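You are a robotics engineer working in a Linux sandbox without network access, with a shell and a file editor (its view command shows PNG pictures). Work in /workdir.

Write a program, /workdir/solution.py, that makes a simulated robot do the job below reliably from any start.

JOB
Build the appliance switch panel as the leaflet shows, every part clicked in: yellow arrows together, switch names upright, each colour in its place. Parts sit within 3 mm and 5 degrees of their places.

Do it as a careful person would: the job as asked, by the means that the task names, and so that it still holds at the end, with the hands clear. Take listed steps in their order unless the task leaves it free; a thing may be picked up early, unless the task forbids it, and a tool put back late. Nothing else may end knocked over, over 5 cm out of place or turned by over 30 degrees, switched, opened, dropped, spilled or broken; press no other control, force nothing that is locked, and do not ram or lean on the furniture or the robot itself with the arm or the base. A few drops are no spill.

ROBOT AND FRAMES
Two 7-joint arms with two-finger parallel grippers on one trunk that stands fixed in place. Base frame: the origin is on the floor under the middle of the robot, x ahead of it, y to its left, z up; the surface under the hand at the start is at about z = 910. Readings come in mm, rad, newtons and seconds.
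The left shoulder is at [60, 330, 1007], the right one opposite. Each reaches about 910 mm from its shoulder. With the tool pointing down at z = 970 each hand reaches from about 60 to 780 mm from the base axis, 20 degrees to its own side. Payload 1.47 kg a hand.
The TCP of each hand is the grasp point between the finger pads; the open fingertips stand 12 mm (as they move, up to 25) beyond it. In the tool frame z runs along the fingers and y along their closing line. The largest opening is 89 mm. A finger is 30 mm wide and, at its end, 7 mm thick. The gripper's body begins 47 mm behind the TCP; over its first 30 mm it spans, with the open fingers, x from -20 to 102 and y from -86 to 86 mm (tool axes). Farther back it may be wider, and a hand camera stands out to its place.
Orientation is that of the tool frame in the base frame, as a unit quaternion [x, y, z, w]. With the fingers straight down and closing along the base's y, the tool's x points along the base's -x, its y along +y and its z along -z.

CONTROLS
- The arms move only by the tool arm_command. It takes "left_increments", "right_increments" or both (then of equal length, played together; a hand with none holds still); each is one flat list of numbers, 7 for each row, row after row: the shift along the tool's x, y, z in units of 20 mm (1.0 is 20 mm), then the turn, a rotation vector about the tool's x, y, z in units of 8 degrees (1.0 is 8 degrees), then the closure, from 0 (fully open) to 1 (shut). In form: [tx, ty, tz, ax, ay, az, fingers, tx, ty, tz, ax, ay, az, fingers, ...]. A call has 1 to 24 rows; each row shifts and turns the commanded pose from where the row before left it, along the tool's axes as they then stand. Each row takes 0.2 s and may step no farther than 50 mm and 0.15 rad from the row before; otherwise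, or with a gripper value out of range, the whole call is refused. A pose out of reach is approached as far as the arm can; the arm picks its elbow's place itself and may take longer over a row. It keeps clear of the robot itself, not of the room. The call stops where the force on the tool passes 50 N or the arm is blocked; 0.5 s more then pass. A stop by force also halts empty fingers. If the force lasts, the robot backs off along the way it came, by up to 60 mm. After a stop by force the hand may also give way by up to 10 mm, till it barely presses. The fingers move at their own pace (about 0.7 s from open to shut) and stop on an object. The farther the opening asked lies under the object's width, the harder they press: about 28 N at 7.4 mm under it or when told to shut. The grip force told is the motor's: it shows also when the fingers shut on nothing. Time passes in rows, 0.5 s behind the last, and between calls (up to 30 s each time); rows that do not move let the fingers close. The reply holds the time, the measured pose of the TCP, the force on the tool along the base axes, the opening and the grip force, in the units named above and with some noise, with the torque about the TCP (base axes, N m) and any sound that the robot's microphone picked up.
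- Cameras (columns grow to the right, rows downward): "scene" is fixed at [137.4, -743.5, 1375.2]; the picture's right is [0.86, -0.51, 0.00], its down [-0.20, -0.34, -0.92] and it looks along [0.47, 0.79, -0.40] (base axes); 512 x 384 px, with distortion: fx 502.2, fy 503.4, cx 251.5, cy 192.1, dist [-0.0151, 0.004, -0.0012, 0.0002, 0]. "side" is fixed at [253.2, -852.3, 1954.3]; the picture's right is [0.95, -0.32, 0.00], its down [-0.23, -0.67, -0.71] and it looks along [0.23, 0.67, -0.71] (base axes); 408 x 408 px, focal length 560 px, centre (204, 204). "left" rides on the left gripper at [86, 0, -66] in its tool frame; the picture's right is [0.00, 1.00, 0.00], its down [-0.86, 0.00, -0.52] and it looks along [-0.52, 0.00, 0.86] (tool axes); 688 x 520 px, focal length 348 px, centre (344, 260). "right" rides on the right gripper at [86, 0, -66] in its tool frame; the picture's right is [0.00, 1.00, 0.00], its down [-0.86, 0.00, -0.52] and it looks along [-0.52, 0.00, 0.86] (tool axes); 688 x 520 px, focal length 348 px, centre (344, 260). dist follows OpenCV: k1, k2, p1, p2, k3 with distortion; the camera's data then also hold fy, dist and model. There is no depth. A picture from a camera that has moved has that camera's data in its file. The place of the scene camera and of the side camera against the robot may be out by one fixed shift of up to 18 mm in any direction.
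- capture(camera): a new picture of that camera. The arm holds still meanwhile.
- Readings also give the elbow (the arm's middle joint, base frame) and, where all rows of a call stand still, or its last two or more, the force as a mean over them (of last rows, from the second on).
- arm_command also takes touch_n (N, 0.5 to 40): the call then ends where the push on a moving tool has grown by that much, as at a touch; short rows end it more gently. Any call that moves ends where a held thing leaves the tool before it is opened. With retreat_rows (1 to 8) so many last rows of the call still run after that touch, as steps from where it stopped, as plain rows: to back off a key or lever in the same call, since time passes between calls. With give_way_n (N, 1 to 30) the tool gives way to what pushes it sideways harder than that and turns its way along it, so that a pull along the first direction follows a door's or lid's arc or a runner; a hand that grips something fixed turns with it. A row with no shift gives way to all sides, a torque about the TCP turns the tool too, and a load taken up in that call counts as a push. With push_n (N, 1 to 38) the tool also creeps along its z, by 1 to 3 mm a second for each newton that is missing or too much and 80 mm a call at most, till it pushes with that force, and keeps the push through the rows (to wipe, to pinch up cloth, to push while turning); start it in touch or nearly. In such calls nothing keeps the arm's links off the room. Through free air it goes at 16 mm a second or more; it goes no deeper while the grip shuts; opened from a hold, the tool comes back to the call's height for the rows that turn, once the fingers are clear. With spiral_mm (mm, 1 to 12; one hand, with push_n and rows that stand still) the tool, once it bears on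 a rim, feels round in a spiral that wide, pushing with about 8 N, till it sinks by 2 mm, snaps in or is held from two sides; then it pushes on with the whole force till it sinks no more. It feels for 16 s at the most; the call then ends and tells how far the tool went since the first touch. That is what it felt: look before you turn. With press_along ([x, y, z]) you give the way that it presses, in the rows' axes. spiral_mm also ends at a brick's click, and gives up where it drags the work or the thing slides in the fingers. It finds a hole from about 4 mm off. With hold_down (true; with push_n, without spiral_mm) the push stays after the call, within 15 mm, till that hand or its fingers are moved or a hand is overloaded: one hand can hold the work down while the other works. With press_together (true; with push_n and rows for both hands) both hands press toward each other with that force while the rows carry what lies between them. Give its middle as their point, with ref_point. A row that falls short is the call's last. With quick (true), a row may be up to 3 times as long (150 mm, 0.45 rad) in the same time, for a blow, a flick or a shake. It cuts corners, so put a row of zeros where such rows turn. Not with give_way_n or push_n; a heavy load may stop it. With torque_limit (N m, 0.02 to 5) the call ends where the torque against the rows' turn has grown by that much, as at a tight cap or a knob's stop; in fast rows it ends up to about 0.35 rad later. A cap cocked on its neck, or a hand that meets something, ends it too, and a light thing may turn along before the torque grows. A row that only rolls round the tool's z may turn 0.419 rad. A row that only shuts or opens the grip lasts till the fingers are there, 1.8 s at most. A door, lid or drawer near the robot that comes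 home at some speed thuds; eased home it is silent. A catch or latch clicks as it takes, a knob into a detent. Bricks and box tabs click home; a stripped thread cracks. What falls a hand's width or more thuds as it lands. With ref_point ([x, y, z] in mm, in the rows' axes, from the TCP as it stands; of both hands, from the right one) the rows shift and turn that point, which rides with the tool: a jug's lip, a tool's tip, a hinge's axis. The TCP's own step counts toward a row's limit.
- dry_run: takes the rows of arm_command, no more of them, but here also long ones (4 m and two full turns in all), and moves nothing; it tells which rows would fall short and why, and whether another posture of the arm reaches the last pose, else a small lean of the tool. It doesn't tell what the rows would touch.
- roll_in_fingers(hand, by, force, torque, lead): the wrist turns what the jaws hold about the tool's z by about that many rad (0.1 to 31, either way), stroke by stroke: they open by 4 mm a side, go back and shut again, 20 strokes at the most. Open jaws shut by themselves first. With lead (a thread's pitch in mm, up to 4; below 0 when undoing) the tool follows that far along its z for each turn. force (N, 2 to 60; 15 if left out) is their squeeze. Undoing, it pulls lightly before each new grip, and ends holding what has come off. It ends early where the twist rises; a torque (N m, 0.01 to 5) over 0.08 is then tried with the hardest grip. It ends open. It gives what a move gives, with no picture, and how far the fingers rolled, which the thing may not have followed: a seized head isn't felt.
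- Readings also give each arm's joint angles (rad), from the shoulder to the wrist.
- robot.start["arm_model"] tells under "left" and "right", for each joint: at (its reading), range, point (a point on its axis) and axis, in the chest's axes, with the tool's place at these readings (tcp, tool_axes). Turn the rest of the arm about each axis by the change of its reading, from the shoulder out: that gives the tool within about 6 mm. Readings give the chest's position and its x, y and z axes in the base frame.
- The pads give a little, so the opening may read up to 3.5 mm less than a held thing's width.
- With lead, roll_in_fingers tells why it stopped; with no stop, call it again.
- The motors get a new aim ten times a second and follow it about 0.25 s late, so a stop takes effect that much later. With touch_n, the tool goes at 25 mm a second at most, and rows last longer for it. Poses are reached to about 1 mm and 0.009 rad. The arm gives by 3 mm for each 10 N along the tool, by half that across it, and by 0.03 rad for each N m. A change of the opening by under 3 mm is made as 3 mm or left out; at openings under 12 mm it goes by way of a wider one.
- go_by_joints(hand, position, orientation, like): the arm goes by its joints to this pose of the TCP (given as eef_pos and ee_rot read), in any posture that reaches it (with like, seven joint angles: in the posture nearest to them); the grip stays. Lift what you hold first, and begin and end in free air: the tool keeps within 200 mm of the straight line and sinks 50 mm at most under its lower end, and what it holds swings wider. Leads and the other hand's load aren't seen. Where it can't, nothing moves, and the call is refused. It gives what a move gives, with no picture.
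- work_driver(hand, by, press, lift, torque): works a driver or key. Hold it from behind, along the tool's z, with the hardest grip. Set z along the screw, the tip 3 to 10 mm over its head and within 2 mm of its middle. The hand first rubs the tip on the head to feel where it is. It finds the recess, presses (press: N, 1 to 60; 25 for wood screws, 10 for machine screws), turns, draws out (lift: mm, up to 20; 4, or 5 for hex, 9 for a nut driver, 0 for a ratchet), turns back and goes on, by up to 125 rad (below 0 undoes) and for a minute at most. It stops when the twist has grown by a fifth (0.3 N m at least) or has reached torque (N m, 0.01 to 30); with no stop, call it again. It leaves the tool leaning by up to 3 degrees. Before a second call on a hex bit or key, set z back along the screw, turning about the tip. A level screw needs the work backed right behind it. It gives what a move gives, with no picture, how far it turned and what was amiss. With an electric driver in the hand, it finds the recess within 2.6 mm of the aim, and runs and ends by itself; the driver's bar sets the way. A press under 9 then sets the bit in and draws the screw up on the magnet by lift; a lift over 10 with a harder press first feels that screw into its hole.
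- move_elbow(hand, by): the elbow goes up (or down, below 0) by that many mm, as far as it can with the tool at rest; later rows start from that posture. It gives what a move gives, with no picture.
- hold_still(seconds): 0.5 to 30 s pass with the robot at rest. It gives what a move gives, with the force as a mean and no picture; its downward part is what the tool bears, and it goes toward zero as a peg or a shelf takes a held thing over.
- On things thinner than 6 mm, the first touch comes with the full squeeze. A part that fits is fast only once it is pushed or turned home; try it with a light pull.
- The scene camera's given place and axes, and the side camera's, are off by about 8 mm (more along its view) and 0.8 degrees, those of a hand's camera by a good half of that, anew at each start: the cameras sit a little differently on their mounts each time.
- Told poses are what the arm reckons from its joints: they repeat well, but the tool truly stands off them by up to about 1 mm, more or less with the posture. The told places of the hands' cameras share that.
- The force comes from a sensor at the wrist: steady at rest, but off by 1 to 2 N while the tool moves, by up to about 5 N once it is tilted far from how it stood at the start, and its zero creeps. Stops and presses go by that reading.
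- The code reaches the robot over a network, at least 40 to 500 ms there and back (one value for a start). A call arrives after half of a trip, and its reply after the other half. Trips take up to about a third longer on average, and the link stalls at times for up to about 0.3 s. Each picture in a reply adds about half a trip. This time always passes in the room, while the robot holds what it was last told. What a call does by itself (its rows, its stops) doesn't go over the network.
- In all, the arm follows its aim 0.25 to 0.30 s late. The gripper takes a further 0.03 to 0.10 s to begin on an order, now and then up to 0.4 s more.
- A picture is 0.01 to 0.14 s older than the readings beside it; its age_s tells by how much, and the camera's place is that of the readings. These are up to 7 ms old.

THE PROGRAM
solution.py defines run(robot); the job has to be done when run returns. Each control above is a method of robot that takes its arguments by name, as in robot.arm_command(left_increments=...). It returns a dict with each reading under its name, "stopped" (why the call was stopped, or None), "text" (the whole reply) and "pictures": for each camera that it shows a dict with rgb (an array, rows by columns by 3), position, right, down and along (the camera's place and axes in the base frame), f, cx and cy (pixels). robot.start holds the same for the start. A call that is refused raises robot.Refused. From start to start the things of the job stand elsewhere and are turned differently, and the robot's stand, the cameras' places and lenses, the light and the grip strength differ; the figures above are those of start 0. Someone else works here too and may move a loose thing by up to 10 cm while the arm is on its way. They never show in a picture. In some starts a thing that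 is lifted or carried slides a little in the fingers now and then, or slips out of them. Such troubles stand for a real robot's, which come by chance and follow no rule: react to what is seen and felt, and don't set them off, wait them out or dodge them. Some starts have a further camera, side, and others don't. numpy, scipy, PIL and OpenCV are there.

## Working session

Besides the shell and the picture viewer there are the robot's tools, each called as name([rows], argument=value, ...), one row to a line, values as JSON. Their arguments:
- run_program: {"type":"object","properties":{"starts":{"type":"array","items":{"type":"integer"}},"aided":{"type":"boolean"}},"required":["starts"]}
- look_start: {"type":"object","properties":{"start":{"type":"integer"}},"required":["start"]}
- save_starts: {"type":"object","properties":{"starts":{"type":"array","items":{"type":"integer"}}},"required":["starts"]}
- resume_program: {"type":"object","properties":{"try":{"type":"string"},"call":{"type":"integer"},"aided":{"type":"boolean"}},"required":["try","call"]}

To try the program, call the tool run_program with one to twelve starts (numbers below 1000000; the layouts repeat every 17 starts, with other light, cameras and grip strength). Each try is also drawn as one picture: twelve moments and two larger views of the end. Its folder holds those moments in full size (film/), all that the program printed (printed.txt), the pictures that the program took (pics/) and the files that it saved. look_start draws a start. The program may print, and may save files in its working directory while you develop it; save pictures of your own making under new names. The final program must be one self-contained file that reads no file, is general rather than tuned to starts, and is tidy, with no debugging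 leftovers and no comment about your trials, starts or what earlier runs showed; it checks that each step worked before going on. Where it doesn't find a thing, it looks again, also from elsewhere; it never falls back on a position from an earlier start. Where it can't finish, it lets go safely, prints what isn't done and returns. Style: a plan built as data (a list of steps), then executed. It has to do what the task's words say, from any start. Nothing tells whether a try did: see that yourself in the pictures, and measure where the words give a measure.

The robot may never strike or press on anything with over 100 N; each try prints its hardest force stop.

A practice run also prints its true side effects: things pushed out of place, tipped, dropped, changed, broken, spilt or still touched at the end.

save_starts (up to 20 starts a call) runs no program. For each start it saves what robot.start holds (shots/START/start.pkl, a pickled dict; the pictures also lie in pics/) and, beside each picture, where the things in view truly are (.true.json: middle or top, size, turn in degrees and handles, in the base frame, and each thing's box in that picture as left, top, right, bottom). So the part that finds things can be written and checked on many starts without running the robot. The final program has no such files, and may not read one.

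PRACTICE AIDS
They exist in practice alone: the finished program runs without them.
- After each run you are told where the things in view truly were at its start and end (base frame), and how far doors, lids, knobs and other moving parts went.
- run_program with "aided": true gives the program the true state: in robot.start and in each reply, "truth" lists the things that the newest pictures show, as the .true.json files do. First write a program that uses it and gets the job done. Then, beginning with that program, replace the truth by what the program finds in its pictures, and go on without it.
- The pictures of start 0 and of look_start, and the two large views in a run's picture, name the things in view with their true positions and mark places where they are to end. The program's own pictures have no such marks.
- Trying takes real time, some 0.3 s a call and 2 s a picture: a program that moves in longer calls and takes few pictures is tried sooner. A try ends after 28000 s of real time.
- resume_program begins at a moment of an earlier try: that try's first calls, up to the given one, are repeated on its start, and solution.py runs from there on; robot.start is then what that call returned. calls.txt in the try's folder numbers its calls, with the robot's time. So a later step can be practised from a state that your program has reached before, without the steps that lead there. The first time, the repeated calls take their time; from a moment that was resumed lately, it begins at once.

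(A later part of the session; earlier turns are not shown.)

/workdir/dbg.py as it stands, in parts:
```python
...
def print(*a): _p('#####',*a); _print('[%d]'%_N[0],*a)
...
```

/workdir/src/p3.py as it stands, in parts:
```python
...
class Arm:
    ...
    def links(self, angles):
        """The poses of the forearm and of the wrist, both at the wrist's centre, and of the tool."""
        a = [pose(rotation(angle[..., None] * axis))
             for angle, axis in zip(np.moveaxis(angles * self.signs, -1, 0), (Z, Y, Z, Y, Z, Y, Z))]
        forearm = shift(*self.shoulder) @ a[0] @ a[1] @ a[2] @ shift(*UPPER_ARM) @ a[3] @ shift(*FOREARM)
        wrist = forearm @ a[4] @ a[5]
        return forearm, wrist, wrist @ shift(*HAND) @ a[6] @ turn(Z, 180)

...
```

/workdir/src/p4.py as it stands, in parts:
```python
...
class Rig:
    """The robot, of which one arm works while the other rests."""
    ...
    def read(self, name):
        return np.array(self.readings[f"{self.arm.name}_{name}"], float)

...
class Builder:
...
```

```bash
cd /workdir; f=runs/026_start41/dbg.txt; n=$(grep -n "face plate is clicked" $f | cut -d: -f1); tail -n +$n $f | grep -v PIC | grep -v ' c[0-9]* [lr] ' | cut -c1-170 | grep -v "^ *[0-9]*    .*\] -\?[0-9]* 0\.[0-9]* " | head -90; grep -h "stop\|force on the tool pas\|blocked" runs/026_start34/dbg.txt runs/026_start41/dbg.txt | cut -c1-200 | head -20
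```

```text
2763 ##### The face plate is clicked in.
2763 inspect brown fuse carrier
2784   -> brown fuse carrier True [699.1 319.3 926.6] z [0.11, -0.99, -0.01] agr [87.1 86.5] TRUE brown fuse carrier d[ 0.1 -0.7  0.6] tilt 90/90 yaw 148.1/95.0
2784 next_move brown fuse carrier brown fuse carrier
2789   MOVE brown fuse carrier up left cost 4.4 w 25/39  tilt -38 -> 52 [ 315.  -160.   934.8]
2789 pick brown fuse carrier
2807   align pick [-0.   0.  -0.1  0.7  0.3  0.1] agr 0.97 TRUE brown fuse carrier d[ 0.1 -0.6  0.6] tilt 91/90 yaw 129.5/95.0
2827 set_down brown fuse carrier
2840   hold [ 0.9 -0.1  0.3  0.1  1.2 -0.1] agr 0.88 TRUE brown fuse carrier d[-0.6 -0.1  0.5] tilt 1/1 yaw -120.0/61.0
2856 inspect brown fuse carrier
2870   -> brown fuse carrier True [ 315.8 -159.7  922.7] z [-0.01, -0.02, 1.0] agr [96.1 87.9] TRUE brown fuse carrier d[-0.2 -0.7 -0.3] tilt 1/0 yaw -119.2/61.0
2870 next_move brown fuse carrier brown fuse carrier
2871   MOVE brown fuse carrier HOME left cost 0.8 w 26/38  tilt 7 -> 6 [ 621.8    6.2 1026.3]
2871 pick brown fuse carrier
2883   align pick [-0.1 -0.1  0.   0.8 -0.1 -0. ] agr 0.93 TRUE brown fuse carrier d[-0.3 -0.6 -0.3] tilt 2/0 yaw -119.3/61.0
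2905 insert brown fuse carrier brown fuse carrier
2919   hold [-0.2 -0.3 -0.   0.  -1.1  0.1] agr 0.95 TRUE brown fuse carrier d[ 0.  -0.8 -0.4] tilt 1/2 yaw 165.5/-14.0
2921   panel [-0.1 -0.3 -0.6  0.  -0.2  0. ] agr 0.97 TRUE back box block d[0.1 0.2 0.3] tilt 0/0 yaw 165.4/166.0
2977   hold [-4.   0.2  4.6 -0.1 -0.6 -0.1] agr 0.87 TRUE brown fuse carrier d[-2.5  0.1 -5.3] tilt 0/1 yaw 165.7/-14.0
2977   panel [-0.  -0.3 -0.6  0.1 -0.1  0. ] agr 0.96 TRUE back box block d[ 0.2 -0.  -0.3] tilt 0/0 yaw 165.5/166.0
3029 press brown fuse carrier brown fuse carrier
3107 inspect brown fuse carrier
3121   -> brown fuse carrier True [ 622.4    4.5 1012.4] z [-0.06, -0.08, 1.0] agr [75.  81.6] TRUE brown fuse carrier d[ 5.4 -2.5 -9.6] tilt 6/77 yaw 166.3/-14.0
3121 next_move brown fuse carrier brown fuse carrier
3126   MOVE brown fuse carrier up right cost 3.3 w 25/39  tilt -11 -> -8 [ 315.  -160.   934.8]
3126 pick brown fuse carrier
3153   align pick [ 0.  -0.1 -0.5  1.1 -0.1 -0. ] agr 0.48 TRUE brown fuse carrier d[  5.5  -2.3 -10. ] tilt 7/77 yaw 166.3/-14.0
3176 set_down brown fuse carrier
3188   hold [-0.3  0.1  0.   0.   0.5 -0.1] agr 0.47 TRUE brown fuse carrier d[ -6.5  -5.1 -11.6] tilt 1/77 yaw 39.9/-134.0
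3203 inspect brown fuse carrier
3211   -> brown fuse carrier True [ 319.3 -153.5  915.9] z [0.74, 0.64, 0.22] agr [79.  85.9] TRUE brown fuse carrier d[-0.7  0.5 -1.1] tilt 78/81 yaw 48.5/-137.0
3211 next_move brown fuse carrier brown fuse carrier
3217   MOVE brown fuse carrier up left cost 2.4 w 25/39  tilt 48 -> -30 [ 315.  -160.   934.8]
3217 pick brown fuse carrier
3242   align pick [-0.2 -0.1 -0.2 -2.   1.4  1.3] agr 0.86 TRUE brown fuse carrier d[-0.8  0.  -0.7] tilt 80/81 yaw 48.3/-137.0
3254 set_down brown fuse carrier
3268   hold [-2.  -0.1  0.1  0.1 -0.4 -0. ] agr 0.84 TRUE brown fuse carrier d[-1.3 -2.1  0.2] tilt 0/1 yaw -119.9/59.0
3283 inspect brown fuse carrier
3292   -> brown fuse carrier True [ 316.3 -159.2  922.6] z [-0.01, 0.06, 1.0] agr [89.1 81.2] TRUE brown fuse carrier d[-0.7 -1.2 -0.4] tilt 3/0 yaw -117.8/59.0
3292 next_move brown fuse carrier brown fuse carrier
3292   MOVE brown fuse carrier HOME left cost 0.8 w 26/38  tilt 4 -> 6 [ 621.5    5.5 1025.3]
3292 pick brown fuse carrier
3299   align pick [-0.1  0.1  0.   0.2  0.6 -0.3] agr 1.00 TRUE brown fuse carrier d[-0.9 -1.  -0.4] tilt 3/0 yaw -118.1/59.0
3316 insert brown fuse carrier brown fuse carrier
3330   hold [-0.2 -0.2  1.5  0.1  1.1 -0.1] agr 0.82 TRUE brown fuse carrier d[ 0.1 -0.3 -0.4] tilt 1/3 yaw 165.4/-13.0
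3331   panel [ 0.2 -0.1 -0.2  0.  -0.1 -0. ] agr 0.96 TRUE back box block d[-0.5 -0.1 -0.5] tilt 0/0 yaw 165.5/165.0
3376   hold [-0.5  0.1 -0.1 -0.   0.4 -0. ] agr 0.82 TRUE brown fuse carrier d[-0.2 -0.4 -1. ] tilt 1/2 yaw 165.5/-13.0
3376   panel [-0.1 -0.1 -0.  -0.   0.  -0. ] agr 0.94 TRUE back box block d[-0.7 -0.2 -0.5] tilt 0/0 yaw 165.4/165.0
3428   hold [-3.  -0.1  2.9  0.2  3.3 -0.1] agr 0.82 TRUE brown fuse carrier d[-1.9  0.5 -3.9] tilt 4/2 yaw 165.6/-14.0
3429   panel [ 0.1 -0.1 -0.1 -0.  -0.  -0. ] agr 0.99 TRUE back box block d[-0.6 -0.3 -0.6] tilt 0/0 yaw 165.4/165.0
3474 ##### Setback: the brown fuse carrier does not find its opening.
3474 let_go
3477 set_down brown fuse carrier
3491   hold [ 0.2 -0.1 -0.2  0.1 -0.5 -0.1] agr 0.82 TRUE brown fuse carrier d[-1.3 -2.8 -2.8] tilt 4/5 yaw -117.9/62.0
3668 interpret
3676   mounts [array([-0.4, -0. , -4.2, -0.1, -0. , -0.1]), array([ 2.3,  1.1, -7.2, -0. ,  0.2, -0.2])] spots 57
3676 inspect brown fuse carrier
3699   -> brown fuse carrier True [ 318.  -158.2  921.8] z [-0.01, 0.03, 1.0] agr [80.6 76.7] TRUE brown fuse carrier d[-0.  -0.2 -1.2] tilt 2/0 yaw 64.6/62.0
3699 next_move brown fuse carrier brown fuse carrier
3700   MOVE brown fuse carrier HOME left cost 0.8 w 26/38  tilt 8 -> 6 [ 622.4    5.3 1025.9]
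3700 pick brown fuse carrier
3722   align pick [-0.1  0.  -0.   0.4  0.2 -0.7] agr 1.00 TRUE brown fuse carrier d[-0.1 -0.  -1.2] tilt 1/0 yaw 63.9/62.0
3739 insert brown fuse carrier brown fuse carrier
3751   hold [ 0.5  0.2  0.1 -0.1 -1.2  0.1] agr 0.88 TRUE brown fuse carrier d[ 0.  -0.5  0. ] tilt 1/1 yaw 165.4/165.0
3751   panel [-0.   0.3 -0.4 -0.1 -0.1 -0.3] agr 0.97 TRUE back box block d[-0.1 -0.2  0. ] tilt 0/0 yaw 165.1/165.0
3797   hold [-0.1 -0.2 -0.1  0.1 -0.4 -0. ] agr 0.93 TRUE brown fuse carrier d[ 0.5 -0.3 -0.9] tilt 0/1 yaw 164.8/165.0
3798   panel [ 0.1 -0.3 -0.4  0.1 -0.1  0.5] agr 0.95 TRUE back box block d[ 0.  -0.5 -0.4] tilt 0/0 yaw 165.6/165.0
3845   hold [ 0.1  0.  -0.1  0.  -0.4 -0. ] agr 0.95 TRUE brown fuse carrier d[ 0.3 -0.6 -0.9] tilt 0/1 yaw 165.2/165.0
3845   panel [-0.  -0.1 -0.2  0.  -0.  -0.1] agr 0.97 TRUE back box block d[ 0.1 -0.5 -0.6] tilt 0/0 yaw 165.5/165.0
3889 ##### Setback: the brown fuse carrier does not find its opening.
3889 let_go
3893 set_down brown fuse carrier
3902   hold [-4.6 -0.2  3.   0.1  5.2 -0. ] agr 0.89 TRUE brown fuse carrier d[ 1.1  2.4 -4. ] tilt 6/2 yaw 64.0/64.0
4070 interpret
4078   mounts [array([-0.4, -0. , -4.2, -0.1, -0. , -0.1]), array([ 2.3,  1.1, -7.2, -0. ,  0.2, -0.2])] spots 57
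4078 inspect brown fuse carrier
4098   -> brown fuse carrier True [ 317.5 -160.   921.6] z [-0.03, 0.01, 1.0] agr [80.9 77.8] TRUE brown fuse carrier d[ 0.5 -0.  -1.4] tilt 2/0 yaw 62.3/64.0
4098 next_move brown fuse carrier brown fuse carrier
4098   MOVE brown fuse carrier HOME left cost 0.8 w 26/38  tilt 6 -> 6 [ 622.6    5.4 1025.9]
4098 pick brown fuse carrier
4115   align pick [ 0.2 -0.   0.4  0.4  0.3  0.5] agr 0.97 TRUE brown fuse carrier d[ 0.7  0.  -1. ] tilt 1/0 yaw 62.8/64.0
4129 insert brown fuse carrier brown fuse carrier
4140   hold [-4.5  0.5  6.1 -0.2  0.6  0.1] agr 0.83 TRUE brown fuse carrier d[-3.4  0.3 -6.7] tilt 1/1 yaw 165.3/166.0
4141   panel [-0.4 -0.3 -0.7  0.  -0.1  0.1] agr 0.97 TRUE back box block d[-0.2 -0.5 -0.3] tilt 0/0 yaw 165.5/165.0
4176 press brown fuse carrier brown fuse carrier
4246 inspect brown fuse carrier
4258   -> black fuse carrier True [ 622.7    8.  1012.2] z [0.97, -0.25, -0.01] agr [59.3 80. ] TRUE red fuse carrier d[  45.7 -293.    86.2] tilt 91/90 yaw 73.9/8.0
4258 inspect red fuse carrier
4281   -> red fuse carrier True [577.8 300.2 926.5] z [-0.99, -0.16, 0.01] agr [85.7 71.6] TRUE red fuse carrier d[ 0.8 -0.8  0.5] tilt 89/90 yaw 114.6/8.0
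4281 inspect black fuse carrier
1955     c473 r arm 5 {'push_n': 17} [ 511.   -14.4 1039.7] F [-0.3  1.8  0. ] o 31.5 right hand): the force on the tool passed its limit at 50 N (the reading  
2000     c479 r arm 5 {'push_n': 38} [ 512.6  -12.2 1038.8] F [0.5 1.7 0.8] o 32.1 right hand): the force on the tool passed its limit at 78 N (the reading  
3098     c862 l arm 5  [ 631.2    3.8 1052.7] F [-0.4  0.7  0.6] o 0.0 left hand): the arm was blocked; the commanded pose is now the measured   
4226     c1186 l arm 5 {'push_n': 38} [ 635.3    2.  1042.6] F [-2.2  1.2  1.9] o 0.0 left hand): the force on the tool passed its limit at 77 N (the readings ['heard: thud'] 
```

```bash
cd /workdir; f=runs/026_start34/dbg.txt; grep -n " c46[0-9] \| c47[0-9] \| c48[0-9] " $f | cut -c1-260; sed -n "$(grep -n ' c462 ' $f | cut -d: -f1),+6p" $f | cut -c1-200; grep -n -B14 -A2 " c1186 " runs/026_start41/dbg.txt | cut -c1-160; echo; grep -h "snap" runs/026_*/dbg.txt | sed 's/.*{//' | awk '{print $2}' | sort | uniq -c; grep -h "^ *[0-9]* press" runs/026_*/dbg.txt | awk '{print $3,$4,$5}' | sort | uniq -c
```

```text
598:1874     c460 r arm 5 {'push_n': 34} [ 503.2  -11.4 1029.5] F [-2.3 -1.6 32.9] o 38.1   
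599:1884     c461 r arm 5 {'push_n': 38} [ 503.   -11.5 1028.6] F [-0.4 -0.2 37.2] o 38.1   
600:1894     c462 r arm 5 {'push_n': 38} [ 503.   -11.5 1028.6] F [-0.3 -0.3 37. ] o 38.1   
601:1902     c463 r arm 5  [ 503.   -11.5 1028.6] F [-1.4 -1.2 41.5] o 38.1   
602:1910     c464 r arm 5 {'push_n': 1} [ 500.4  -11.7 1029.2] F [2.5 5.1 1.7] o 38.1   
603:1915     c465 r arm 2  [ 500.4  -11.8 1029.2] F [0.2 1.8 0. ] o 45.3   
604:1918     c466 r arm 3  [ 500.4  -13.3 1056.7] F [-0.1  1.7 -0.3] o 45.3   
606:1921     c467 r arm 2  [ 500.4  -13.3 1056.7] F [ 0.   1.7 -0.1] o 32.4   
607:1922     c468 r go_   [ 509.1  -14.5 1084.1] F [-0.1  1.6  0. ] o 32.4   dq 0.05
608:1927     c469 r arm 12 {'touch_n': 5} [ 509.2  -12.3 1055.8] F [-0.1  1.8  0.1] o 32.4   
609:1929     c470 r arm 1  [ 509.5  -13.9 1055. ] F [-0.1  1.9  0. ] o 32.4   
610:1938     c471 r arm 14 {'push_n': 6} [ 509.6  -13.  1039.5] F [-1.1  1.2  7.2] o 32.7   
611:1946     c472 r arm 5 {'push_n': 12} [ 509.8  -13.1 1039.3] F [-0.5  0.7 11.6] o 32.7   
612:1955     c473 r arm 5 {'push_n': 17} [ 511.   -14.4 1039.7] F [-0.3  1.8  0. ] o 31.5 right hand): the force on the tool passed its limit at 50 N (the reading  
613:1961     c474 r arm 5 {'push_n': 22} [ 511.6  -12.4 1039.5] F [-3.5 -1.3 23.9] o 32.7   
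614:1968     c475 r arm 5 {'push_n': 26} [ 511.5  -12.9 1039.7] F [-1.9 -0.3 26.8] o 30.3   
615:1975     c476 r arm 5 {'push_n': 30} [ 511.5  -12.9 1039.7] F [-1.6 -1.6 29.6] o 30.3   
616:1982     c477 r arm 5 {'push_n': 34} [ 511.4  -12.9 1039.7] F [-2.7 -2.6 33.9] o 30.3   
617:1990     c478 r arm 5 {'push_n': 38} [ 511.2  -13.3 1039.3] F [-2.5 -2.5 37.5] o 31.2   
618:2000     c479 r arm 5 {'push_n': 38} [ 512.6  -12.2 1038.8] F [0.5 1.7 0.8] o 32.1 right hand): the force on the tool passed its limit at 78 N (the reading  
619:2006     c480 r arm 5  [ 512.1  -10.6 1039.8] F [-0.6  1.1  6.1] o 31.5   
620:2012     c481 r arm 5 {'push_n': 1} [ 512.2  -11.  1040.2] F [0.2 2.3 2.2] o 31.2   
621:2015     c482 r arm 3  [ 512.4  -11.8 1074.2] F [ 0.2  1.4 -0.1] o 31.2   
623:2018     c483 r go_   [ 497.7  -15.4 1091.8] F [ 0.1  1.7 -0.3] o 31.2   dq 0.13
624:2022     c484 r go_   [ 481.1  -30.2 1084.6] F [ 0.1  1.4 -0.1] o 31.2   dq 0.06
625:2024     c485 r arm 2  [ 481.2  -30.2 1084.8] F [0.2 1.5 0. ] o 88.8   
626:2026     c486 PIC 98
627:2030     c487 r go_   [ 463.1  -19.7 1076.9] F [ 0.1  1.6 -0.3] o 88.8   dq 0.07
628:2031     c488 PIC 99
633:2036     c489 r go_   [ 505.6 -291.5 1135. ] F [ 0.5  1.6 -0.2] o 88.8   dq 0.01
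1894     c462 r arm 5 {'push_n': 38} [ 503.   -11.5 1028.6] F [-0.3 -0.3 37. ] o 38.1   
1902     c463 r arm 5  [ 503.   -11.5 1028.6] F [-1.4 -1.2 41.5] o 38.1   
1910     c464 r arm 5 {'push_n': 1} [ 500.4  -11.7 1029.2] F [2.5 5.1 1.7] o 38.1   
1915     c465 r arm 2  [ 500.4  -11.8 1029.2] F [0.2 1.8 0. ] o 45.3   
1918     c466 r arm 3  [ 500.4  -13.3 1056.7] F [-0.1  1.7 -0.3] o 45.3   
1918 press fuse module fuse module
1921     c467 r arm 2  [ 500.4  -13.3 1056.7] F [ 0.   1.7 -0.1] o 32.4   
1502-4172     c1173 l arm 5 {'push_n': 1} [ 624.5    4.2 1057.1] F [0. 0. 2.] o 25.8   
1503-4174     c1174 l arm 2  [ 625.4    4.5 1056. ] F [-0.2  0.2 -0.5] o 32.6   
1504-4176     c1175 l arm 3  [ 625.3    4.4 1085.3] F [-0.2  0.2 -0.8] o 32.6   
1505-4176 press brown fuse carrier brown fuse carrier
1506-4177     c1176 l arm 2  [ 624.9    4.5 1086.2] F [ 0.   0.6 -0.4] o 0.0   
1507-4179     c1177 l go_   [ 631.3    2.4 1097.3] F [-0.2  0.2 -0.9] o 0.0   dq 0.04
1508-4183     c1178 l arm 12 {'touch_n': 5} [ 631.5    2.8 1068.3] F [-0.2  0.2 -0.6] o 0.0   
1509-4191     c1179 l arm 14 {'push_n': 6} [ 632.3    2.2 1050. ] F [-0.7  0.9  7. ] o 0.0   
1510-4197     c1180 l arm 5 {'push_n': 12} [ 632.1    2.3 1050. ] F [ 0.5  0.3 12. ] o 0.0   
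1511-4203     c1181 l arm 5 {'push_n': 17} [ 632.1    2.3 1049.9] F [-0.9  1.4 17.1] o 0.0   
1512-4208     c1182 l arm 5 {'push_n': 22} [ 633.     2.2 1049.6] F [-1.6  2.2 21.8] o 0.0   
1513-4213     c1183 l arm 5 {'push_n': 26} [ 633.     2.3 1049.3] F [-0.7  1.  26.3] o 0.0   
1514-4217     c1184 l arm 5 {'push_n': 30} [ 633.2    1.9 1048.6] F [ 0.7  0.4 29.1] o 0.0   
1515-4222     c1185 l arm 5 {'push_n': 34} [ 633.7    2.1 1048.1] F [ 1.6  0.4 32.6] o 0.0   
1516:4226     c1186 l arm 5 {'push_n': 38} [ 635.3    2.  1042.6] F [-2.2  1.2  1.9] o 0.0 left hand): the force on the tool passed its limit at 77 N (the readi
1517-4231     c1187 l arm 5 {'push_n': 38} [ 635.     2.1 1042.5] F [-7.9  6.4 31.8] o 0.0  ['heard: thud'] 
1518-4236     c1188 l arm 6  [ 635.     2.1 1042.5] F [-8.6  6.7 34.8] o 0.0   

      4 17}
      1 1}
     26 22}
     23 26}
     18 30}
      4 34}
     31 black fuse carrier
      1 blue switch blue
      7 brown fuse carrier
      8 face plate face
      3 fuse module fuse
      1 grid frame grid
      2 red fuse carrier
```

```bash
cd /workdir; for s in 34 35 36 41 47 48 49 50; do f=runs/026_start$s/dbg.txt; for n in $(grep -n "go_by_joints was refused" $f | cut -d: -f1 | head -3); do echo "== $s"; sed -n "$((n-4)),$((n-1))p" $f | cut -c1-150; done; done | head -90
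```

```text
== 34
1378     c330 r arm 2  [ 695.5 -148.4  952.9] F [0.  1.1 0.7] o 38.1   
1382     c331 r arm 4  [ 695.1 -149.4  997.5] F [ 0.1  1.1 -0.1] o 38.1   
1382 set_down fuse module
1384     c332 r go_   [ 695.1 -149.4  997.5] F [ 0.1  1.1 -0.1] o 38.1   dq 3.72
== 35
2528     c692 r arm 4  [ 733.9 -203.6 1005. ] F [ 0.6 -1.2  0.6] o 38.1   
2528 set_down fuse module
2534     c693 r go_   [ 734.  -203.7 1195.7] F [ 0.9 -1.   0.6] o 38.1   dq 0.02
2536     c694 r go_   [ 734.  -203.7 1195.7] F [ 0.9 -1.   0.6] o 38.1   dq 4.79
== 36
3148     c865 l arm 4  [333.8 167.7 983.9] F [ 0.  -0.2  0.5] o 26.1   
3148 set_down brown fuse carrier
3154     c866 l go_   [327.9 162.2 984.6] F [ 0.  -0.3  0.6] o 26.1   dq 0.03
3155     c867 l go_   [327.9 162.2 984.6] F [ 0.  -0.3  0.6] o 26.1   dq 1.40
== 41
 350     c70 l arm 2  [543.5 204.6 947.6] F [-0.1  0.2  0.2] o 32.6   
 354     c71 l arm 4  [543.6 204.5 992.4] F [ 0.   0.1 -0.9] o 32.6   
 354 insert grid frame grid frame
 355     c72 l go_   [543.6 204.5 992.4] F [ 0.   0.1 -0.9] o 32.6   dq 0.73
== 41
1751     c499 l arm 2  [334.2 166.3 943. ] F [0.1 0.7 1. ] o 38.1   
1755     c500 l arm 4  [334.8 166.  987.6] F [0.1 1.1 0.4] o 38.1   
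1755 set_down fuse module
1757     c501 l go_   [334.8 166.  987.6] F [0.1 1.1 0.4] o 38.1   dq 4.31
== 47
 953     c232 l arm 2  [718.   92.9 953.3] F [-0.6 -0.5  0.5] o 38.0   
 957     c233 l arm 4  [717.6  93.1 997.2] F [-0.3 -0.7 -0.4] o 38.0   
 957 set_down black switch
 958     c234 l go_   [717.6  93.1 997.2] F [-0.3 -0.7 -0.4] o 38.0   dq 0.92
== 47
1219     c325 l arm 4  [717.2  93.2 996.1] F [-0.4 -0.5 -0.1] o 38.0   
1219 set_down black switch
1224     c326 l go_   [ 612.4  205.5 1214.8] F [-0.5 -0.6  0. ] o 38.0   dq 0.06
1225     c327 l go_   [ 612.4  205.5 1214.8] F [-0.5 -0.6  0. ] o 38.0   dq 0.85
== 47
1489     c418 l arm 4  [716.3  92.3 995.5] F [-0.9 -0.7  0.2] o 38.0   
1489 set_down black switch
1492     c419 l go_   [ 614.   210.1 1216.8] F [-1.  -0.5  0. ] o 38.0   dq 0.06
1493     c420 l go_   [ 614.   210.1 1216.8] F [-1.  -0.5  0. ] o 38.0   dq 0.86
== 48
 614     c129 r arm 4  [ 332.4 -166.3  988.5] F [ 0.2 -0.1 -0.9] o 38.2   
 614 set_down red switch
 617     c130 r go_   [ 332.5 -166.2 1039. ] F [ 0.2  0.1 -0.6] o 38.2   dq 0.03
 618     c131 r go_   [ 332.5 -166.2 1039. ] F [ 0.2  0.1 -0.6] o 38.2   dq 2.34
== 49
 293     c72 l arm 2  [532.3 152.  949.6] F [-0.3  0.   0.6] o 32.7   
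 295     c73 l arm 4  [531.3 151.2 995.1] F [ 0.1  0.2 -0.9] o 32.7   
 295 insert grid frame grid frame
 296     c74 l go_   [531.3 151.2 995.1] F [ 0.1  0.2 -0.9] o 32.7   dq 0.86
== 49
 986     c319 l arm 4  [334.  167.1 988.4] F [ 0.  -0.4 -0.5] o 38.1   
 986 set_down blue switch
 988     c320 l go_   [ 334.8  167.9 1038.5] F [ 0.1 -0.2 -0.6] o 38.1   dq 0.04
 989     c321 l go_   [ 334.8  167.9 1038.5] F [ 0.1 -0.2 -0.6] o 38.1   dq 2.15
== 49
1253     c434 r arm 2  [330.  -53.5 942.9] F [ 0.4 -0.2 -0.3] o 38.1   
1256     c435 r arm 4  [330.2 -53.9 988. ] F [ 0.6 -0.2 -0.7] o 38.1   
1256 set_down blue switch
1256     c436 r go_   [330.2 -53.9 988. ] F [ 0.6 -0.2 -0.7] o 38.1   dq 3.90
== 50
 917     c204 r arm 4  [691.3  39.9 998.8] F [-0.2  0.1 -0.5] o 37.8   
 917 set_down blue switch
 920     c205 r go_   [ 690.8   39.2 1108.7] F [ 0.   0.2 -0.7] o 37.8   dq 0.02
 922     c206 r go_   [ 690.8   39.2 1108.7] F [ 0.   0.2 -0.7] o 37.8   dq 4.50
== 50
1787     c460 r arm 2  [741.  -29.5 952.5] F [-0.2  0.  -0.4] o 37.8   
1791     c461 r arm 4  [741.  -29.2 998.1] F [-0.1 -0.1 -0.8] o 37.8   
1791 set_down fuse module
1793     c462 r go_   [741.  -29.2 998.1] F [-0.1 -0.1 -0.8] o 37.8   dq 4.12
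== 50
2229     c596 r arm 2  [ 738.3 -363.8  957.2] F [-0.3 -0.5 -0.1] o 37.8   
2233     c597 r arm 4  [ 738.  -363.4 1001.4] F [ 0.  -0.5 -0.3] o 37.8   
2233 set_down fuse module
2235     c598 r go_   [ 738.  -363.4 1001.4] F [ 0.  -0.5 -0.3] o 37.8   dq 4.15
```

```bash
cd /workdir; cp -r src src_v3; cat > x1.py <<'E'

class Stop(BaseException): pass
_call0=Rig.call
def _goto(rig,angles,like=True):
    at=rig.arm.links(angles)[2]; k=dict(like=angles.tolist()) if like else {}
    try:
        r=_call0(rig,"go_by_joints",hand=rig.arm.name,position=at[:3,3].tolist(),orientation=Rotation.from_matrix(at[:3,:3]).as_quat().tolist(),**k)
        return 'ok %s %s t=%.1f'%(np.round(rig.read('joint angles'),2).tolist(),r['stopped'],r['clock'])
    except Setback as e: return str(e)
def _call1(self,control,**k):
    try: return _call0(self,control,**k)
    except Setback as e:
        if 'refused' not in str(e): raise
        q0=self.read('joint angles'); q1=np.array(k['like'])
        print('REFUSED',e,'\n from',np.round(q0,2).tolist(),'\n to  ',np.round(q1,2).tolist(),'clock',self.readings['clock'])
        for s in np.linspace(0,1,7):
            T=self.arm.links(q0+(q1-q0)*s)[2]; print('   ',T[:3,3].round(),T[:3,2].round(2).tolist())
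        for s in (0.25,0.5,0.75,1):
            print(s,_goto(self,q0+(q1-q0)*s))
        print('back',_goto(self,q0))
        print('again',_goto(self,q1))
        print('no like',_goto(self,q1,False))
        print('back',_goto(self,q0))
        q=q0.copy(); q[6]=q1[6]; print('roll only',_goto(self,q)); print('rest',_goto(self,q1))
        raise Stop
Rig.call=_call1
_run0=run
def run(robot):
    try: _run0(robot)
    except Stop: pass
_inst=Builder.install
def _inst2(s,step):
    if len(s.undone)<9: raise Stop
    _inst(s,step)
Builder.install=_inst2
E
cat src/p1.py src/p2.py src/p3.py src/p4.py x1.py dbg.py > solution.py
```

```text
(no output)
```

run_program(starts=[41,49,48,50], aided=true)

```text
start 41: the program ran to its end; ended at 155 s after 82 calls; force stops 0; side effects: grid frame is still touched; picture: runs/027_start41/film.png
truly, at the start (base frame, mm): back box block middle [590.0, -19.0, 961.0], turned 166.0 degrees; grid frame middle [543.0, 205.0, 935.0], turned -91.0 degrees; red switch module middle [545.0, 396.0, 922.0], turned 143.0 degrees; blue switch module middle [735.0, 162.0, 927.0], turned -1.0 degrees; black switch module middle [673.0, 202.0, 939.0], turned -91.0 degrees; fuse module middle [664.0, -163.0, 937.0], turned -91.0 degrees; fuse module middle [720.0, -221.0, 928.0], turned -1.0 degrees; fuse module middle [548.0, -328.0, 931.0], turned -177.0 degrees; face plate middle [532.0, -220.0, 938.0], turned -91.0 degrees; brown fuse carrier middle [698.0, 320.0, 926.0], turned 96.0 degrees; black fuse carrier middle [672.0, 398.0, 917.0], turned -87.0 degrees; red fuse carrier middle [576.0, 301.0, 926.0], turned 8.0 degrees; switch parts board middle [578.0, -6.0, 921.0], turned -91.0 degrees
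truly, at the end (base frame, mm): back box block middle [590.0, -19.0, 961.0], turned 166.0 degrees; grid frame middle [556.0, 121.0, 1142.0], turned -124.0 degrees; red switch module middle [545.0, 396.0, 922.0], turned 143.0 degrees; blue switch module middle [735.0, 162.0, 927.0], turned -1.0 degrees; black switch module middle [673.0, 202.0, 939.0], turned -91.0 degrees; fuse module middle [664.0, -163.0, 937.0], turned -91.0 degrees; fuse module middle [720.0, -221.0, 928.0], turned -1.0 degrees; fuse module middle [548.0, -328.0, 931.0], turned -177.0 degrees; face plate middle [532.0, -220.0, 938.0], turned -91.0 degrees; brown fuse carrier middle [698.0, 320.0, 926.0], turned 96.0 degrees; black fuse carrier middle [672.0, 398.0, 917.0], turned -87.0 degrees; red fuse carrier middle [576.0, 301.0, 926.0], turned 8.0 degrees; switch parts board middle [578.0, -6.0, 921.0], turned -91.0 degrees; switch leaflet middle [895.0, -106.0, 1043.0], turned -99.0 degrees
[72] REFUSED go_by_joints was refused: it found no way there; nothing moved 
 from [2.28, -0.21, -1.93, 1.87, -0.21, 1.21, 1.95] 
 to   [1.66, 0.08, -1.2, 1.56, -0.19, 1.33, 1.43] clock 143.7
[72]     [543. 205. 992.] [0.0, 0.0, -1.0]
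[72]     [ 550.  196. 1032.] [0.08, 0.02, -1.0]
[72]     [ 554.  185. 1067.] [0.14, 0.03, -0.99]
[72]     [ 555.  172. 1098.] [0.2, 0.05, -0.98]
[72]     [ 555.  157. 1123.] [0.25, 0.08, -0.97]
[72]     [ 553.  139. 1141.] [0.29, 0.1, -0.95]
[72]     [ 552.  120. 1153.] [0.31, 0.13, -0.94]
[72] 0.25 ok [2.16, -0.12, -1.8, 1.79, -0.19, 1.24, 1.81] None t=145.5
[72] 0.5 ok [1.98, -0.03, -1.6, 1.72, -0.16, 1.26, 1.67] None t=146.8
[72] 0.75 ok [1.95, 0.03, -1.54, 1.64, -0.17, 1.3, 1.54] None t=148.6
[72] 1 ok [1.61, 0.06, -1.14, 1.56, -0.21, 1.33, 1.45] None t=150.3
[72] back go_by_joints was refused: it found no way there; nothing moved
[72] again ok [1.61, 0.06, -1.14, 1.56, -0.21, 1.33, 1.45] None t=151.8
[72] no like ok [1.61, 0.06, -1.14, 1.56, -0.21, 1.33, 1.45] None t=153.1
[72] back go_by_joints was refused: it found no way there; nothing moved
[72] roll only go_by_joints was refused: it found no way there; nothing moved
[72] rest ok [1.61, 0.06, -1.14, 1.56, -0.21, 1.33, 1.45] None t=155.2
calls [72, 26] real 204

start 49: the program ran to its end; ended at 583 s after 389 calls; force stops 0; side effects: grid switch red is still touched; picture: runs/027_start49/film.png
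truly, at the start (base frame, mm): back box block middle [572.0, -58.0, 961.0], turned -86.0 degrees; grid frame middle [532.0, 149.0, 935.0], turned -86.0 degrees; red switch module middle [626.0, 318.0, 928.0], turned 94.0 degrees; blue switch module middle [713.0, -211.0, 931.0], turned -138.0 degrees; black switch module middle [668.0, 102.0, 931.0], turned -57.0 degrees; fuse module middle [728.0, -3.0, 928.0], turned 5.0 degrees; fuse module middle [691.0, -266.0, 937.0], turned -86.0 degrees; fuse module middle [581.0, -385.0, 931.0], turned 143.0 degrees; face plate middle [562.0, -275.0, 938.0], turned -86.0 degrees; brown fuse carrier middle [685.0, 287.0, 926.0], turned -41.0 degrees; black fuse carrier middle [721.0, 196.0, 917.0], turned -5.0 degrees; red fuse carrier middle [567.0, 371.0, 917.0], turned 60.0 degrees; switch parts board middle [587.0, -57.0, 921.0], turned -86.0 degrees
truly, at the end (base frame, mm): back box block middle [572.0, -59.0, 961.0], turned -86.0 degrees; grid frame middle [572.0, -59.0, 1002.0], turned -86.0 degrees; red switch module middle [316.0, 157.0, 967.0], turned 127.0 degrees; blue switch module middle [713.0, -212.0, 931.0], turned -138.0 degrees; black switch module middle [668.0, 102.0, 931.0], turned -57.0 degrees; fuse module middle [728.0, -3.0, 928.0], turned 5.0 degrees; fuse module middle [691.0, -266.0, 937.0], turned -86.0 degrees; fuse module middle [581.0, -385.0, 931.0], turned 143.0 degrees; face plate middle [562.0, -275.0, 938.0], turned -86.0 degrees; brown fuse carrier middle [685.0, 287.0, 926.0], turned -41.0 degrees; black fuse carrier middle [721.0, 196.0, 917.0], turned -5.0 degrees; red fuse carrier middle [567.0, 371.0, 917.0], turned 60.0 degrees; switch parts board middle [587.0, -57.0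, 921.0], turned -86.0 degrees
[131] Setback: the panel is not where it was.
[227] Setback: the panel is not where it was.
[335] The grid frame is clicked in.
[379] REFUSED go_by_joints was refused: it found no way there; nothing moved 
 from [-0.22, 0.18, 1.04, 2.1, 1.0, 0.92, -1.91] 
 to   [-0.24, 0.17, 1.16, 2.02, 0.59, 0.88, 1.59] clock 568.3
[379]     [325. 141. 988.] [-0.39, 0.7, -0.6]
[379]     [323. 141. 988.] [-0.39, 0.67, -0.63]
[379]     [322. 141. 988.] [-0.38, 0.64, -0.67]
[379]     [322. 141. 989.] [-0.37, 0.61, -0.7]
[379]     [323. 141. 990.] [-0.35, 0.58, -0.73]
[379]     [324. 142. 992.] [-0.33, 0.55, -0.76]
[379]     [325. 142. 994.] [-0.3, 0.53, -0.79]
[379] 0.25 ok [-0.21, 0.17, 1.05, 2.08, 0.9, 0.92, -1.03] None t=570.2
[379] 0.5 ok [-0.21, 0.17, 1.08, 2.06, 0.8, 0.9, -0.16] None t=572.0
[379] 0.75 ok [-0.17, 0.16, 1.06, 2.04, 0.71, 0.9, 0.7] None t=573.8
[379] 1 ok [-0.26, 0.19, 1.18, 2.02, 0.57, 0.88, 1.6] None t=575.5
[379] back go_by_joints was refused: it found no way there; nothing moved
[379] again ok [-0.22, 0.17, 1.13, 2.02, 0.6, 0.89, 1.58] None t=576.5
[379] no like ok [-0.22, 0.17, 1.13, 2.02, 0.6, 0.89, 1.58] None t=577.3
[379] back ok [-0.22, 0.17, 1.04, 2.1, 1.0, 0.92, -1.91] None t=582.6
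[379] roll only go_by_joints was refused: it found no way there; nothing moved
[379] rest go_by_joints was refused: it found no way there; nothing moved
calls [379, 103] real 1037

start 48: the program ran to its end; ended at 431 s after 217 calls; force stops 0; side effects: none; picture: runs/027_start48/film.png
truly, at the start (base frame, mm): back box block middle [628.0, -62.0, 961.0], turned 166.0 degrees; grid frame middle [556.0, 160.0, 935.0], turned -90.0 degrees; red switch module middle [713.0, 259.0, 931.0], turned 148.0 degrees; blue switch module middle [686.0, 100.0, 939.0], turned -90.0 degrees; black switch module middle [697.0, 147.0, 931.0], turned -63.0 degrees; fuse module middle [686.0, -205.0, 937.0], turned -90.0 degrees; fuse module middle [703.0, -268.0, 931.0], turned -104.0 degrees; fuse module middle [472.0, -109.0, 931.0], turned 33.0 degrees; face plate middle [556.0, -265.0, 938.0], turned -90.0 degrees; brown fuse carrier middle [632.0, 358.0, 917.0], turned -144.0 degrees; black fuse carrier middle [665.0, 257.0, 926.0], turned -69.0 degrees; red fuse carrier middle [580.0, 326.0, 917.0], turned 172.0 degrees; switch parts board middle [596.0, -50.0, 921.0], turned -90.0 degrees
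truly, at the end (base frame, mm): back box block middle [627.0, -62.0, 961.0], turned 166.0 degrees; grid frame middle [627.0, -62.0, 1002.0], turned 166.0 degrees; red switch module middle [643.0, -100.0, 998.0], turned 166.0 degrees; blue switch module middle [619.0, -94.0, 998.0], turned 166.0 degrees; black switch module middle [697.0, 147.0, 931.0], turned -63.0 degrees; fuse module middle [686.0, -205.0, 937.0], turned -90.0 degrees; fuse module middle [703.0, -268.0, 931.0], turned -104.0 degrees; fuse module middle [472.0, -109.0, 931.0], turned 33.0 degrees; face plate middle [556.0, -265.0, 938.0], turned -90.0 degrees; brown fuse carrier middle [632.0, 358.0, 917.0], turned -144.0 degrees; black fuse carrier middle [665.0, 257.0, 926.0], turned -69.0 degrees; red fuse carrier middle [580.0, 326.0, 917.0], turned 172.0 degrees; switch parts board middle [596.0, -50.0, 921.0], turned -90.0 degrees; switch leaflet middle [901.0, -17.0, 1043.0], turned -93.0 degrees
[83] The grid frame is clicked in.
[166] The red switch is clicked in.
[217] The blue switch is clicked in.
calls [217, 48] real 703

start 50: the program ran to its end; ended at 351 s after 195 calls; force stops 0; side effects: none; picture: runs/027_start50/film.png
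truly, at the start (base frame, mm): back box block middle [443.0, -43.0, 959.0], turned -5.0 degrees; grid frame middle [556.0, 160.0, 935.0], turned -90.0 degrees; red switch module middle [632.0, 333.0, 926.0], turned 77.0 degrees; blue switch module middle [701.0, 53.0, 931.0], turned 52.0 degrees; black switch module middle [663.0, 148.0, 931.0], turned -30.0 degrees; fuse module middle [745.0, -16.0, 928.0], turned 0.0 degrees; fuse module middle [692.0, -187.0, 931.0], turned -49.0 degrees; fuse module middle [728.0, -377.0, 931.0], turned -126.0 degrees; face plate middle [556.0, -265.0, 938.0], turned -90.0 degrees; brown fuse carrier middle [693.0, 256.0, 926.0], turned -22.0 degrees; black fuse carrier middle [642.0, 366.0, 917.0], turned -118.0 degrees; red fuse carrier middle [558.0, 348.0, 917.0], turned -165.0 degrees; switch parts board middle [596.0, -50.0, 921.0], turned -90.0 degrees
truly, at the end (base frame, mm): back box block middle [446.0, -44.0, 959.0], turned -4.0 degrees; grid frame middle [443.0, -44.0, 999.0], turned -4.0 degrees; red switch module middle [421.0, -9.0, 994.0], turned -4.0 degrees; blue switch module middle [446.0, -11.0, 996.0], turned -4.0 degrees; black switch module middle [663.0, 148.0, 931.0], turned -30.0 degrees; fuse module middle [745.0, -15.0, 928.0], turned 0.0 degrees; fuse module middle [692.0, -187.0, 931.0], turned -49.0 degrees; fuse module middle [728.0, -376.0, 931.0], turned -126.0 degrees; face plate middle [556.0, -265.0, 938.0], turned -90.0 degrees; brown fuse carrier middle [693.0, 256.0, 926.0], turned -22.0 degrees; black fuse carrier middle [642.0, 366.0, 917.0], turned -118.0 degrees; red fuse carrier middle [558.0, 348.0, 917.0], turned -165.0 degrees; switch parts board middle [596.0, -50.0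, 921.0], turned -90.0 degrees
truly, parts that move: narrow peninsula cupboard door turns from 0 (shut) to 88 (open) degrees: 0 at the start, 0 to 0 on the way, 0 at the end
[85] The grid frame is clicked in.
[137] The red switch is clicked in.
[195] The blue switch is clicked in.
calls [195, 42] real 591
```

```bash
cd /workdir; f=runs/027_start49/dbg.txt; grep -v PIC $f | grep -v ' c[0-9]* [lr] go_' | cut -c1-170 | grep -v "^ *[0-9]*    .*\] -\?[0-9]* 0\.[0-9]* " | sed -n 1,110p
```

```text
   0 let_go
  84 interpret
 103   mounts [array([-1.1,  5. , -0.5, -0.7, -0.1, -0.3]), array([-1.2,  4.9, -1. ,  0.1, -0. ,  0.3])] spots 57
 103    grid frame [532.3 149.4 936. ] 94 1.00 TRUE grid frame d[0.3 0.4 1. ] tilt 0/0 yaw 94.0/-86.0
 126   box [ 572.1  -57.6 1004.4] agr [97.6 89.4] TRUE back box block d[0.1 0.3 0.9] tilt 0/0 yaw -86.1/-86.0
 126 inspect grid frame
 133   -> grid frame True [532.1 149.7 935.9] z [-0.0, -0.0, 1.0] agr [98.9 98.9] TRUE grid frame d[0.1 0.7 0.9] tilt 0/0 yaw -86.0/-86.0
 133 next_move grid frame grid frame
 133   MOVE grid frame HOME left cost 0.6 w 33/47  tilt 6 -> 6 [ 572.1  -57.6 1004.4]
 133 pick grid frame
 136     c61 l arm 2  [ 509.9  234.6 1039.3] F [ 0.2 -0.1  0.2] o 46.7   
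 141   align pick [-0.  -0.   0.1 -0.1 -0.   0. ] agr 1.00 TRUE grid frame d[0.1 0.6 1. ] tilt 0/0 yaw -86.0/-86.0
 142     c66 l arm 2  [531.  151.8 984.7] F [0.1 0.  0. ] o 46.7   
 143     c67 l arm 1  [531.  151.9 984.6] F [ 0.1 -0.1  0.4] o 46.7   
 146     c68 l arm 15 {'touch_n': 6} [532.9 152.5 949.5] F [-0.2  0.1  0.2] o 46.7   
 147     c69 l arm 1  [532.1 153.2 949.2] F [0.  0.  0.3] o 46.7   
 148     c70 l arm 1  [532.2 153.  949.3] F [0.1 0.1 0.3] o 46.7   
 151     c71 l arm 2  [532.2 153.  949.4] F [0.1 0.1 0.4] o 32.7   
 155     c72 l arm 4  [531.7 152.2 994.5] F [-0.1 -0.1 -0.7] o 32.7   
 155 insert grid frame grid frame
 162   hold [-0.   0.1  1.9 -0.2  0.2 -0.1] agr 1.00 TRUE grid frame d[0.2 0.3 0.8] tilt 1/0 yaw -85.9/-86.0
 162   panel [-2.9  0.2 -0.1  0.2  0.   0. ] agr 0.92 TRUE back box block d[-2.7  0.6  0.8] tilt 0/0 yaw -86.0/-86.0
 165     c77 l arm 2  [ 569.   -54.2 1025.7] F [-0.1  0.1 -0.6] o 32.7   
 166     c78 l arm 1  [ 569.   -54.4 1025.5] F [ 0.   0.  -0.4] o 32.4   
 167     c79 l arm 1  [ 569.2  -54.9 1026.7] F [ 0.1  0.1 -0.5] o 32.4   
 174     c80 l arm 10 {'push_n': 5} [ 568.5  -55.8 1018.7] F [ 0.2 -1.   2.9] o 32.4   
 179     c81 l arm 6 {'push_n': 8} [ 568.8  -55.7 1018.3] F [-1.   0.6  6.5] o 32.7   
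 183     c82 l arm 5 {'push_n': 12} [ 568.7  -55.5 1017.5] F [-2.1  1.5 11.6] o 32.7   
 188     c83 l arm 5 {'push_n': 17} [ 568.5  -55.5 1017.3] F [-0.1  0.1 16.2] o 32.7   
 192     c84 l arm 5 {'push_n': 22} [ 568.5  -55.5 1017.2] F [-2.   1.7 20.9] o 32.7   
 197     c85 l arm 5 {'push_n': 26} [ 568.4  -55.5 1017. ] F [-2.3  1.5 25.1] o 32.7   
 201     c86 l arm 5 {'push_n': 30} [ 568.5  -55.6 1017.2] F [-3.9  2.9 28.6] o 32.7   
 206     c87 l arm 5 {'push_n': 34} [ 568.5  -55.5 1017. ] F [-2.7  2.5 32.1] o 32.7   
 210     c88 l arm 5 {'push_n': 38} [ 568.4  -55.7 1015.5] F [-1.6  2.3 35.9] o 32.7   
 214     c89 l arm 5 {'push_n': 38} [ 568.4  -55.9 1014. ] F [-0.5  0.4 35.8] o 32.7   
 220     c90 l arm 6  [ 568.6  -55.6 1011.7] F [-0.6  0.5 36.2] o 32.7   
 224     c91 l arm 5 {'push_n': 1} [ 566.7  -54.4 1011.7] F [ 0.5 -2.4  2.7] o 32.4   
 227     c92 l arm 2  [ 566.6  -54.4 1011.7] F [-0.2  0.   0.1] o 39.7   
 229     c93 l arm 3  [ 566.9  -52.8 1040.1] F [-0.3  0.1 -0.2] o 39.7   
 229 press grid frame grid frame
 231     c94 l arm 2  [ 566.9  -52.8 1039.9] F [0. 0. 0.] o 0.0   
 236     c96 l arm 12 {'touch_n': 5} [ 570.2  -67.  1048.5] F [-0.1  0.2  0.1] o 0.0   
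 237     c97 l arm 1  [ 569.9  -67.5 1046.8] F [0.  0.1 0. ] o 0.0   
 245     c98 l arm 14 {'push_n': 6} [ 569.9  -67.  1033.3] F [-1.1  0.7  5.1] o 0.0   
 249     c99 l arm 5 {'push_n': 12} [ 569.8  -66.9 1033.2] F [-2.4  1.8 12.1] o 0.0   
 253     c100 l arm 5 {'push_n': 17} [ 569.7  -66.9 1033.2] F [-0.8  0.9 16.4] o 0.0   
 258     c101 l arm 5 {'push_n': 22} [ 569.6  -66.8 1033.1] F [-2.   1.9 22.3] o 0.0   
 262     c102 l arm 5 {'push_n': 26} [ 569.6  -66.9 1033.1] F [-3.   2.6 25.6] o 0.0   
 267     c103 l arm 5 {'push_n': 30} [ 569.4  -66.8 1033.1] F [-3.   1.6 30.3] o 0.0   
 272     c104 l arm 5 {'push_n': 34} [ 569.4  -66.6 1033.1] F [-1.   0.7 34.2] o 0.0   
 277     c105 l arm 5 {'push_n': 38} [ 569.3  -66.6 1033.1] F [-2.2  1.6 37.9] o 0.0   
 281     c106 l arm 5 {'push_n': 38} [ 569.4  -66.6 1033.1] F [-2.2  1.4 37.7] o 0.0   
 286     c107 l arm 6  [ 569.3  -66.6 1033. ] F [-3.2  2.3 41.2] o 0.0   
 291     c108 l arm 5 {'push_n': 1} [ 568.2  -65.3 1033.3] F [ 1.1 -1.4  3.7] o 0.0   
 293     c109 l arm 3  [ 567.3  -65.2 1064.9] F [-0.2  0.   0. ] o 0.0   
 293 inspect grid frame
 298     c111 l arm 2  [ 569.2   21.8 1134.3] F [0.2 0.  0.6] o 88.8   
 304   -> grid frame True [ 566.8  -58.1 1004.2] z [0.03, -0.01, 1.0] agr [95.7 96.7] TRUE grid frame d[ 0.8 -0.1  0.2] tilt 1/2 yaw -86.1/-86.0
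 304 next_move grid frame grid frame
 304   MOVE grid frame HOME right cost 0.0 w 33/47  tilt 1 -> 0 [ 569.3  -57.5 1004.3]
 304 pick grid frame
 310     c118 r arm 2  [ 280.1 -479.6 1229.9] F [0.1 0.1 0.2] o 46.7   
 316   align pick [-0.3 -0.   0.3 -0.5  0.5 -0.1] agr 1.00 TRUE grid frame d[ 0.4 -0.1  0.6] tilt 2/2 yaw -86.2/-86.0
 318     c122 r arm 2  [ 566.4  -57.3 1050.6] F [ 0.2 -0.1 -0.1] o 46.7   
 319     c123 r arm 1  [ 566.5  -57.4 1050.7] F [ 0.2 -0.1 -0.1] o 46.7   
 323     c124 r arm 14 {'touch_n': 6} [ 567.   -58.9 1017.4] F [ 0.2 -0.2  0. ] o 46.7   
 325     c125 r arm 1  [ 566.6  -59.  1017.1] F [-0.2 -0.1 -0.1] o 46.7   
 326     c126 r arm 1  [ 566.6  -57.9 1016. ] F [ 0.1  0.  -0.1] o 46.7   
 329     c127 r arm 2  [ 567.1  -58.  1017. ] F [-0.3 -0.4  0.1] o 32.4   
 333     c128 r arm 4 {'touch_n': 6} [ 567.1  -58.  1023.8] F [ 0.   0.  -0.8] o 32.4   
 335     c129 r arm 4  [ 567.   -58.1 1068.8] F [ 0.1  0.  -1. ] o 32.4   
 335 insert grid frame grid frame
 339   hold [-1.1 -0.3  0.6  0.3  0.2 -0. ] agr 0.85 TRUE grid frame d[ 0.2 -0.4 -0.1] tilt 0/0 yaw -86.2/-86.0
 339   panel [ 3.7 -6.1 -0.1 -0.1 -0.   0.2] agr 0.53 TRUE back box block d[ 1.  -4.5  0.6] tilt 0/0 yaw -85.8/-86.0
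 339 ##### Setback: the panel is not where it was.
 339 let_go
 342     c132 r arm 3  [ 569.3  -57.8 1077.7] F [-0.1  0.2 -1. ] o 32.4   
 342 set_down grid frame
 345   hold [ 0.2  0.2  0.3 -0.1 -0.1  0. ] agr 0.94 TRUE grid frame d[-0.4 -0.6  0.9] tilt 2/2 yaw -86.0/-86.0
 347     c135 r arm 3  [ 566.5  -57.7 1029. ] F [ 0.  -0.1 -0.7] o 32.4   
 352     c136 r arm 8 {'touch_n': 2.5} [ 567.7  -57.8 1017.4] F [-0.3 -0.9 -0.2] o 32.4 right hand): the force on the tool changed by as much as was asked; the   
 354     c137 r arm 2  [ 566.8  -57.2 1017.5] F [ 0.2 -0.1 -0.1] o 46.7   
 356     c138 r arm 4  [ 566.4  -57.3 1061.5] F [ 0.  -0.1 -0.3] o 46.7   
 359     c140 r arm 2  [ 566.3  -57.2 1062.1] F [ 0.2 -0.3 -0.1] o 88.3   
 480 interpret
 503   mounts [array([-1.1,  5. , -0.5, -0.7, -0.1, -0.3]), array([-1.2,  4.9, -1. ,  0.1, -0. ,  0.3])] spots 57
 544   box [ 571.3  -57.8 1004.3] agr [83.5 80.4] TRUE back box block d[-0.4  1.2  0.8] tilt 0/0 yaw -86.1/-86.0
 544 inspect grid frame
 558   -> grid frame True [ 567.3  -58.6 1004.3] z [0.04, 0.0, 1.0] agr [93.5 94.4] TRUE grid frame d[-0.7 -0.6  0.3] tilt 2/2 yaw -86.5/-86.0
 558 next_move grid frame grid frame
 558   MOVE grid frame HOME right cost 0.0 w 33/47  tilt -2 -> -0 [ 571.3  -57.8 1004.3]
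 558 pick grid frame
 560     c217 r arm 2  [ 499.3 -128.1 1118.6] F [-0.2  0.3 -0.1] o 46.7   
 566   align pick [ 0.  -0.1 -0.   0.1 -0.1 -0. ] agr 0.99 TRUE grid frame d[-0.7 -0.6  0.3] tilt 2/2 yaw -86.6/-86.0
 568     c221 r arm 2  [ 567.4  -58.  1051.5] F [ 0.1 -0.2 -0.1] o 46.7   
 572     c222 r arm 15 {'touch_n': 6} [ 568.3  -58.2 1016.2] F [ 0.2 -0.1 -0.3] o 46.7   
 575     c223 r arm 2  [ 568.1  -58.2 1016.1] F [ 0.  -0.2 -0.3] o 32.4   
 578     c224 r arm 4 {'touch_n': 6} [ 567.5  -58.5 1024.7] F [ 0.2 -0.3 -1.4] o 32.4   
 581     c225 r arm 4  [ 567.3  -59.  1068.8] F [ 0.1 -0.1 -1.2] o 32.4   
 581 insert grid frame grid frame
 584   hold [ 0.  -0.3 -0.8 -0.3 -0.2  0. ] agr 0.94 TRUE grid frame d[-0.5  0.2  1.2] tilt 1/1 yaw -86.1/-86.0
 584   panel [ 0.4 -5.8  0.  -0.  -0.  -0. ] agr 0.47 TRUE back box block d[-0.  -5.7  0.8] tilt 0/0 yaw -86.1/-86.0
 584 ##### Setback: the panel is not where it was.
 584 let_go
 587     c228 r arm 3  [ 571.3  -57.3 1078. ] F [ 0.  -0.3 -1.1] o 32.4   
 587 set_down grid frame
 590   hold [ 0.   0.3  0.2 -0.2  0.1 -0.1] agr 0.91 TRUE grid frame d[-0.2  0.7  0.4] tilt 2/2 yaw -86.4/-86.0
 593     c231 r arm 3  [ 568.1  -58.5 1027.6] F [ 0.1  0.  -1. ] o 32.4   
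 597     c232 r arm 8 {'touch_n': 2.5} [ 568.4  -58.4 1016.1] F [ 0.  -0.2  0.2] o 32.4 right hand): the force on the tool changed by as much as was asked; the   
 600     c233 r arm 2  [ 567.4  -58.6 1016.3] F [-0.1 -0.1 -0.3] o 46.7   
```

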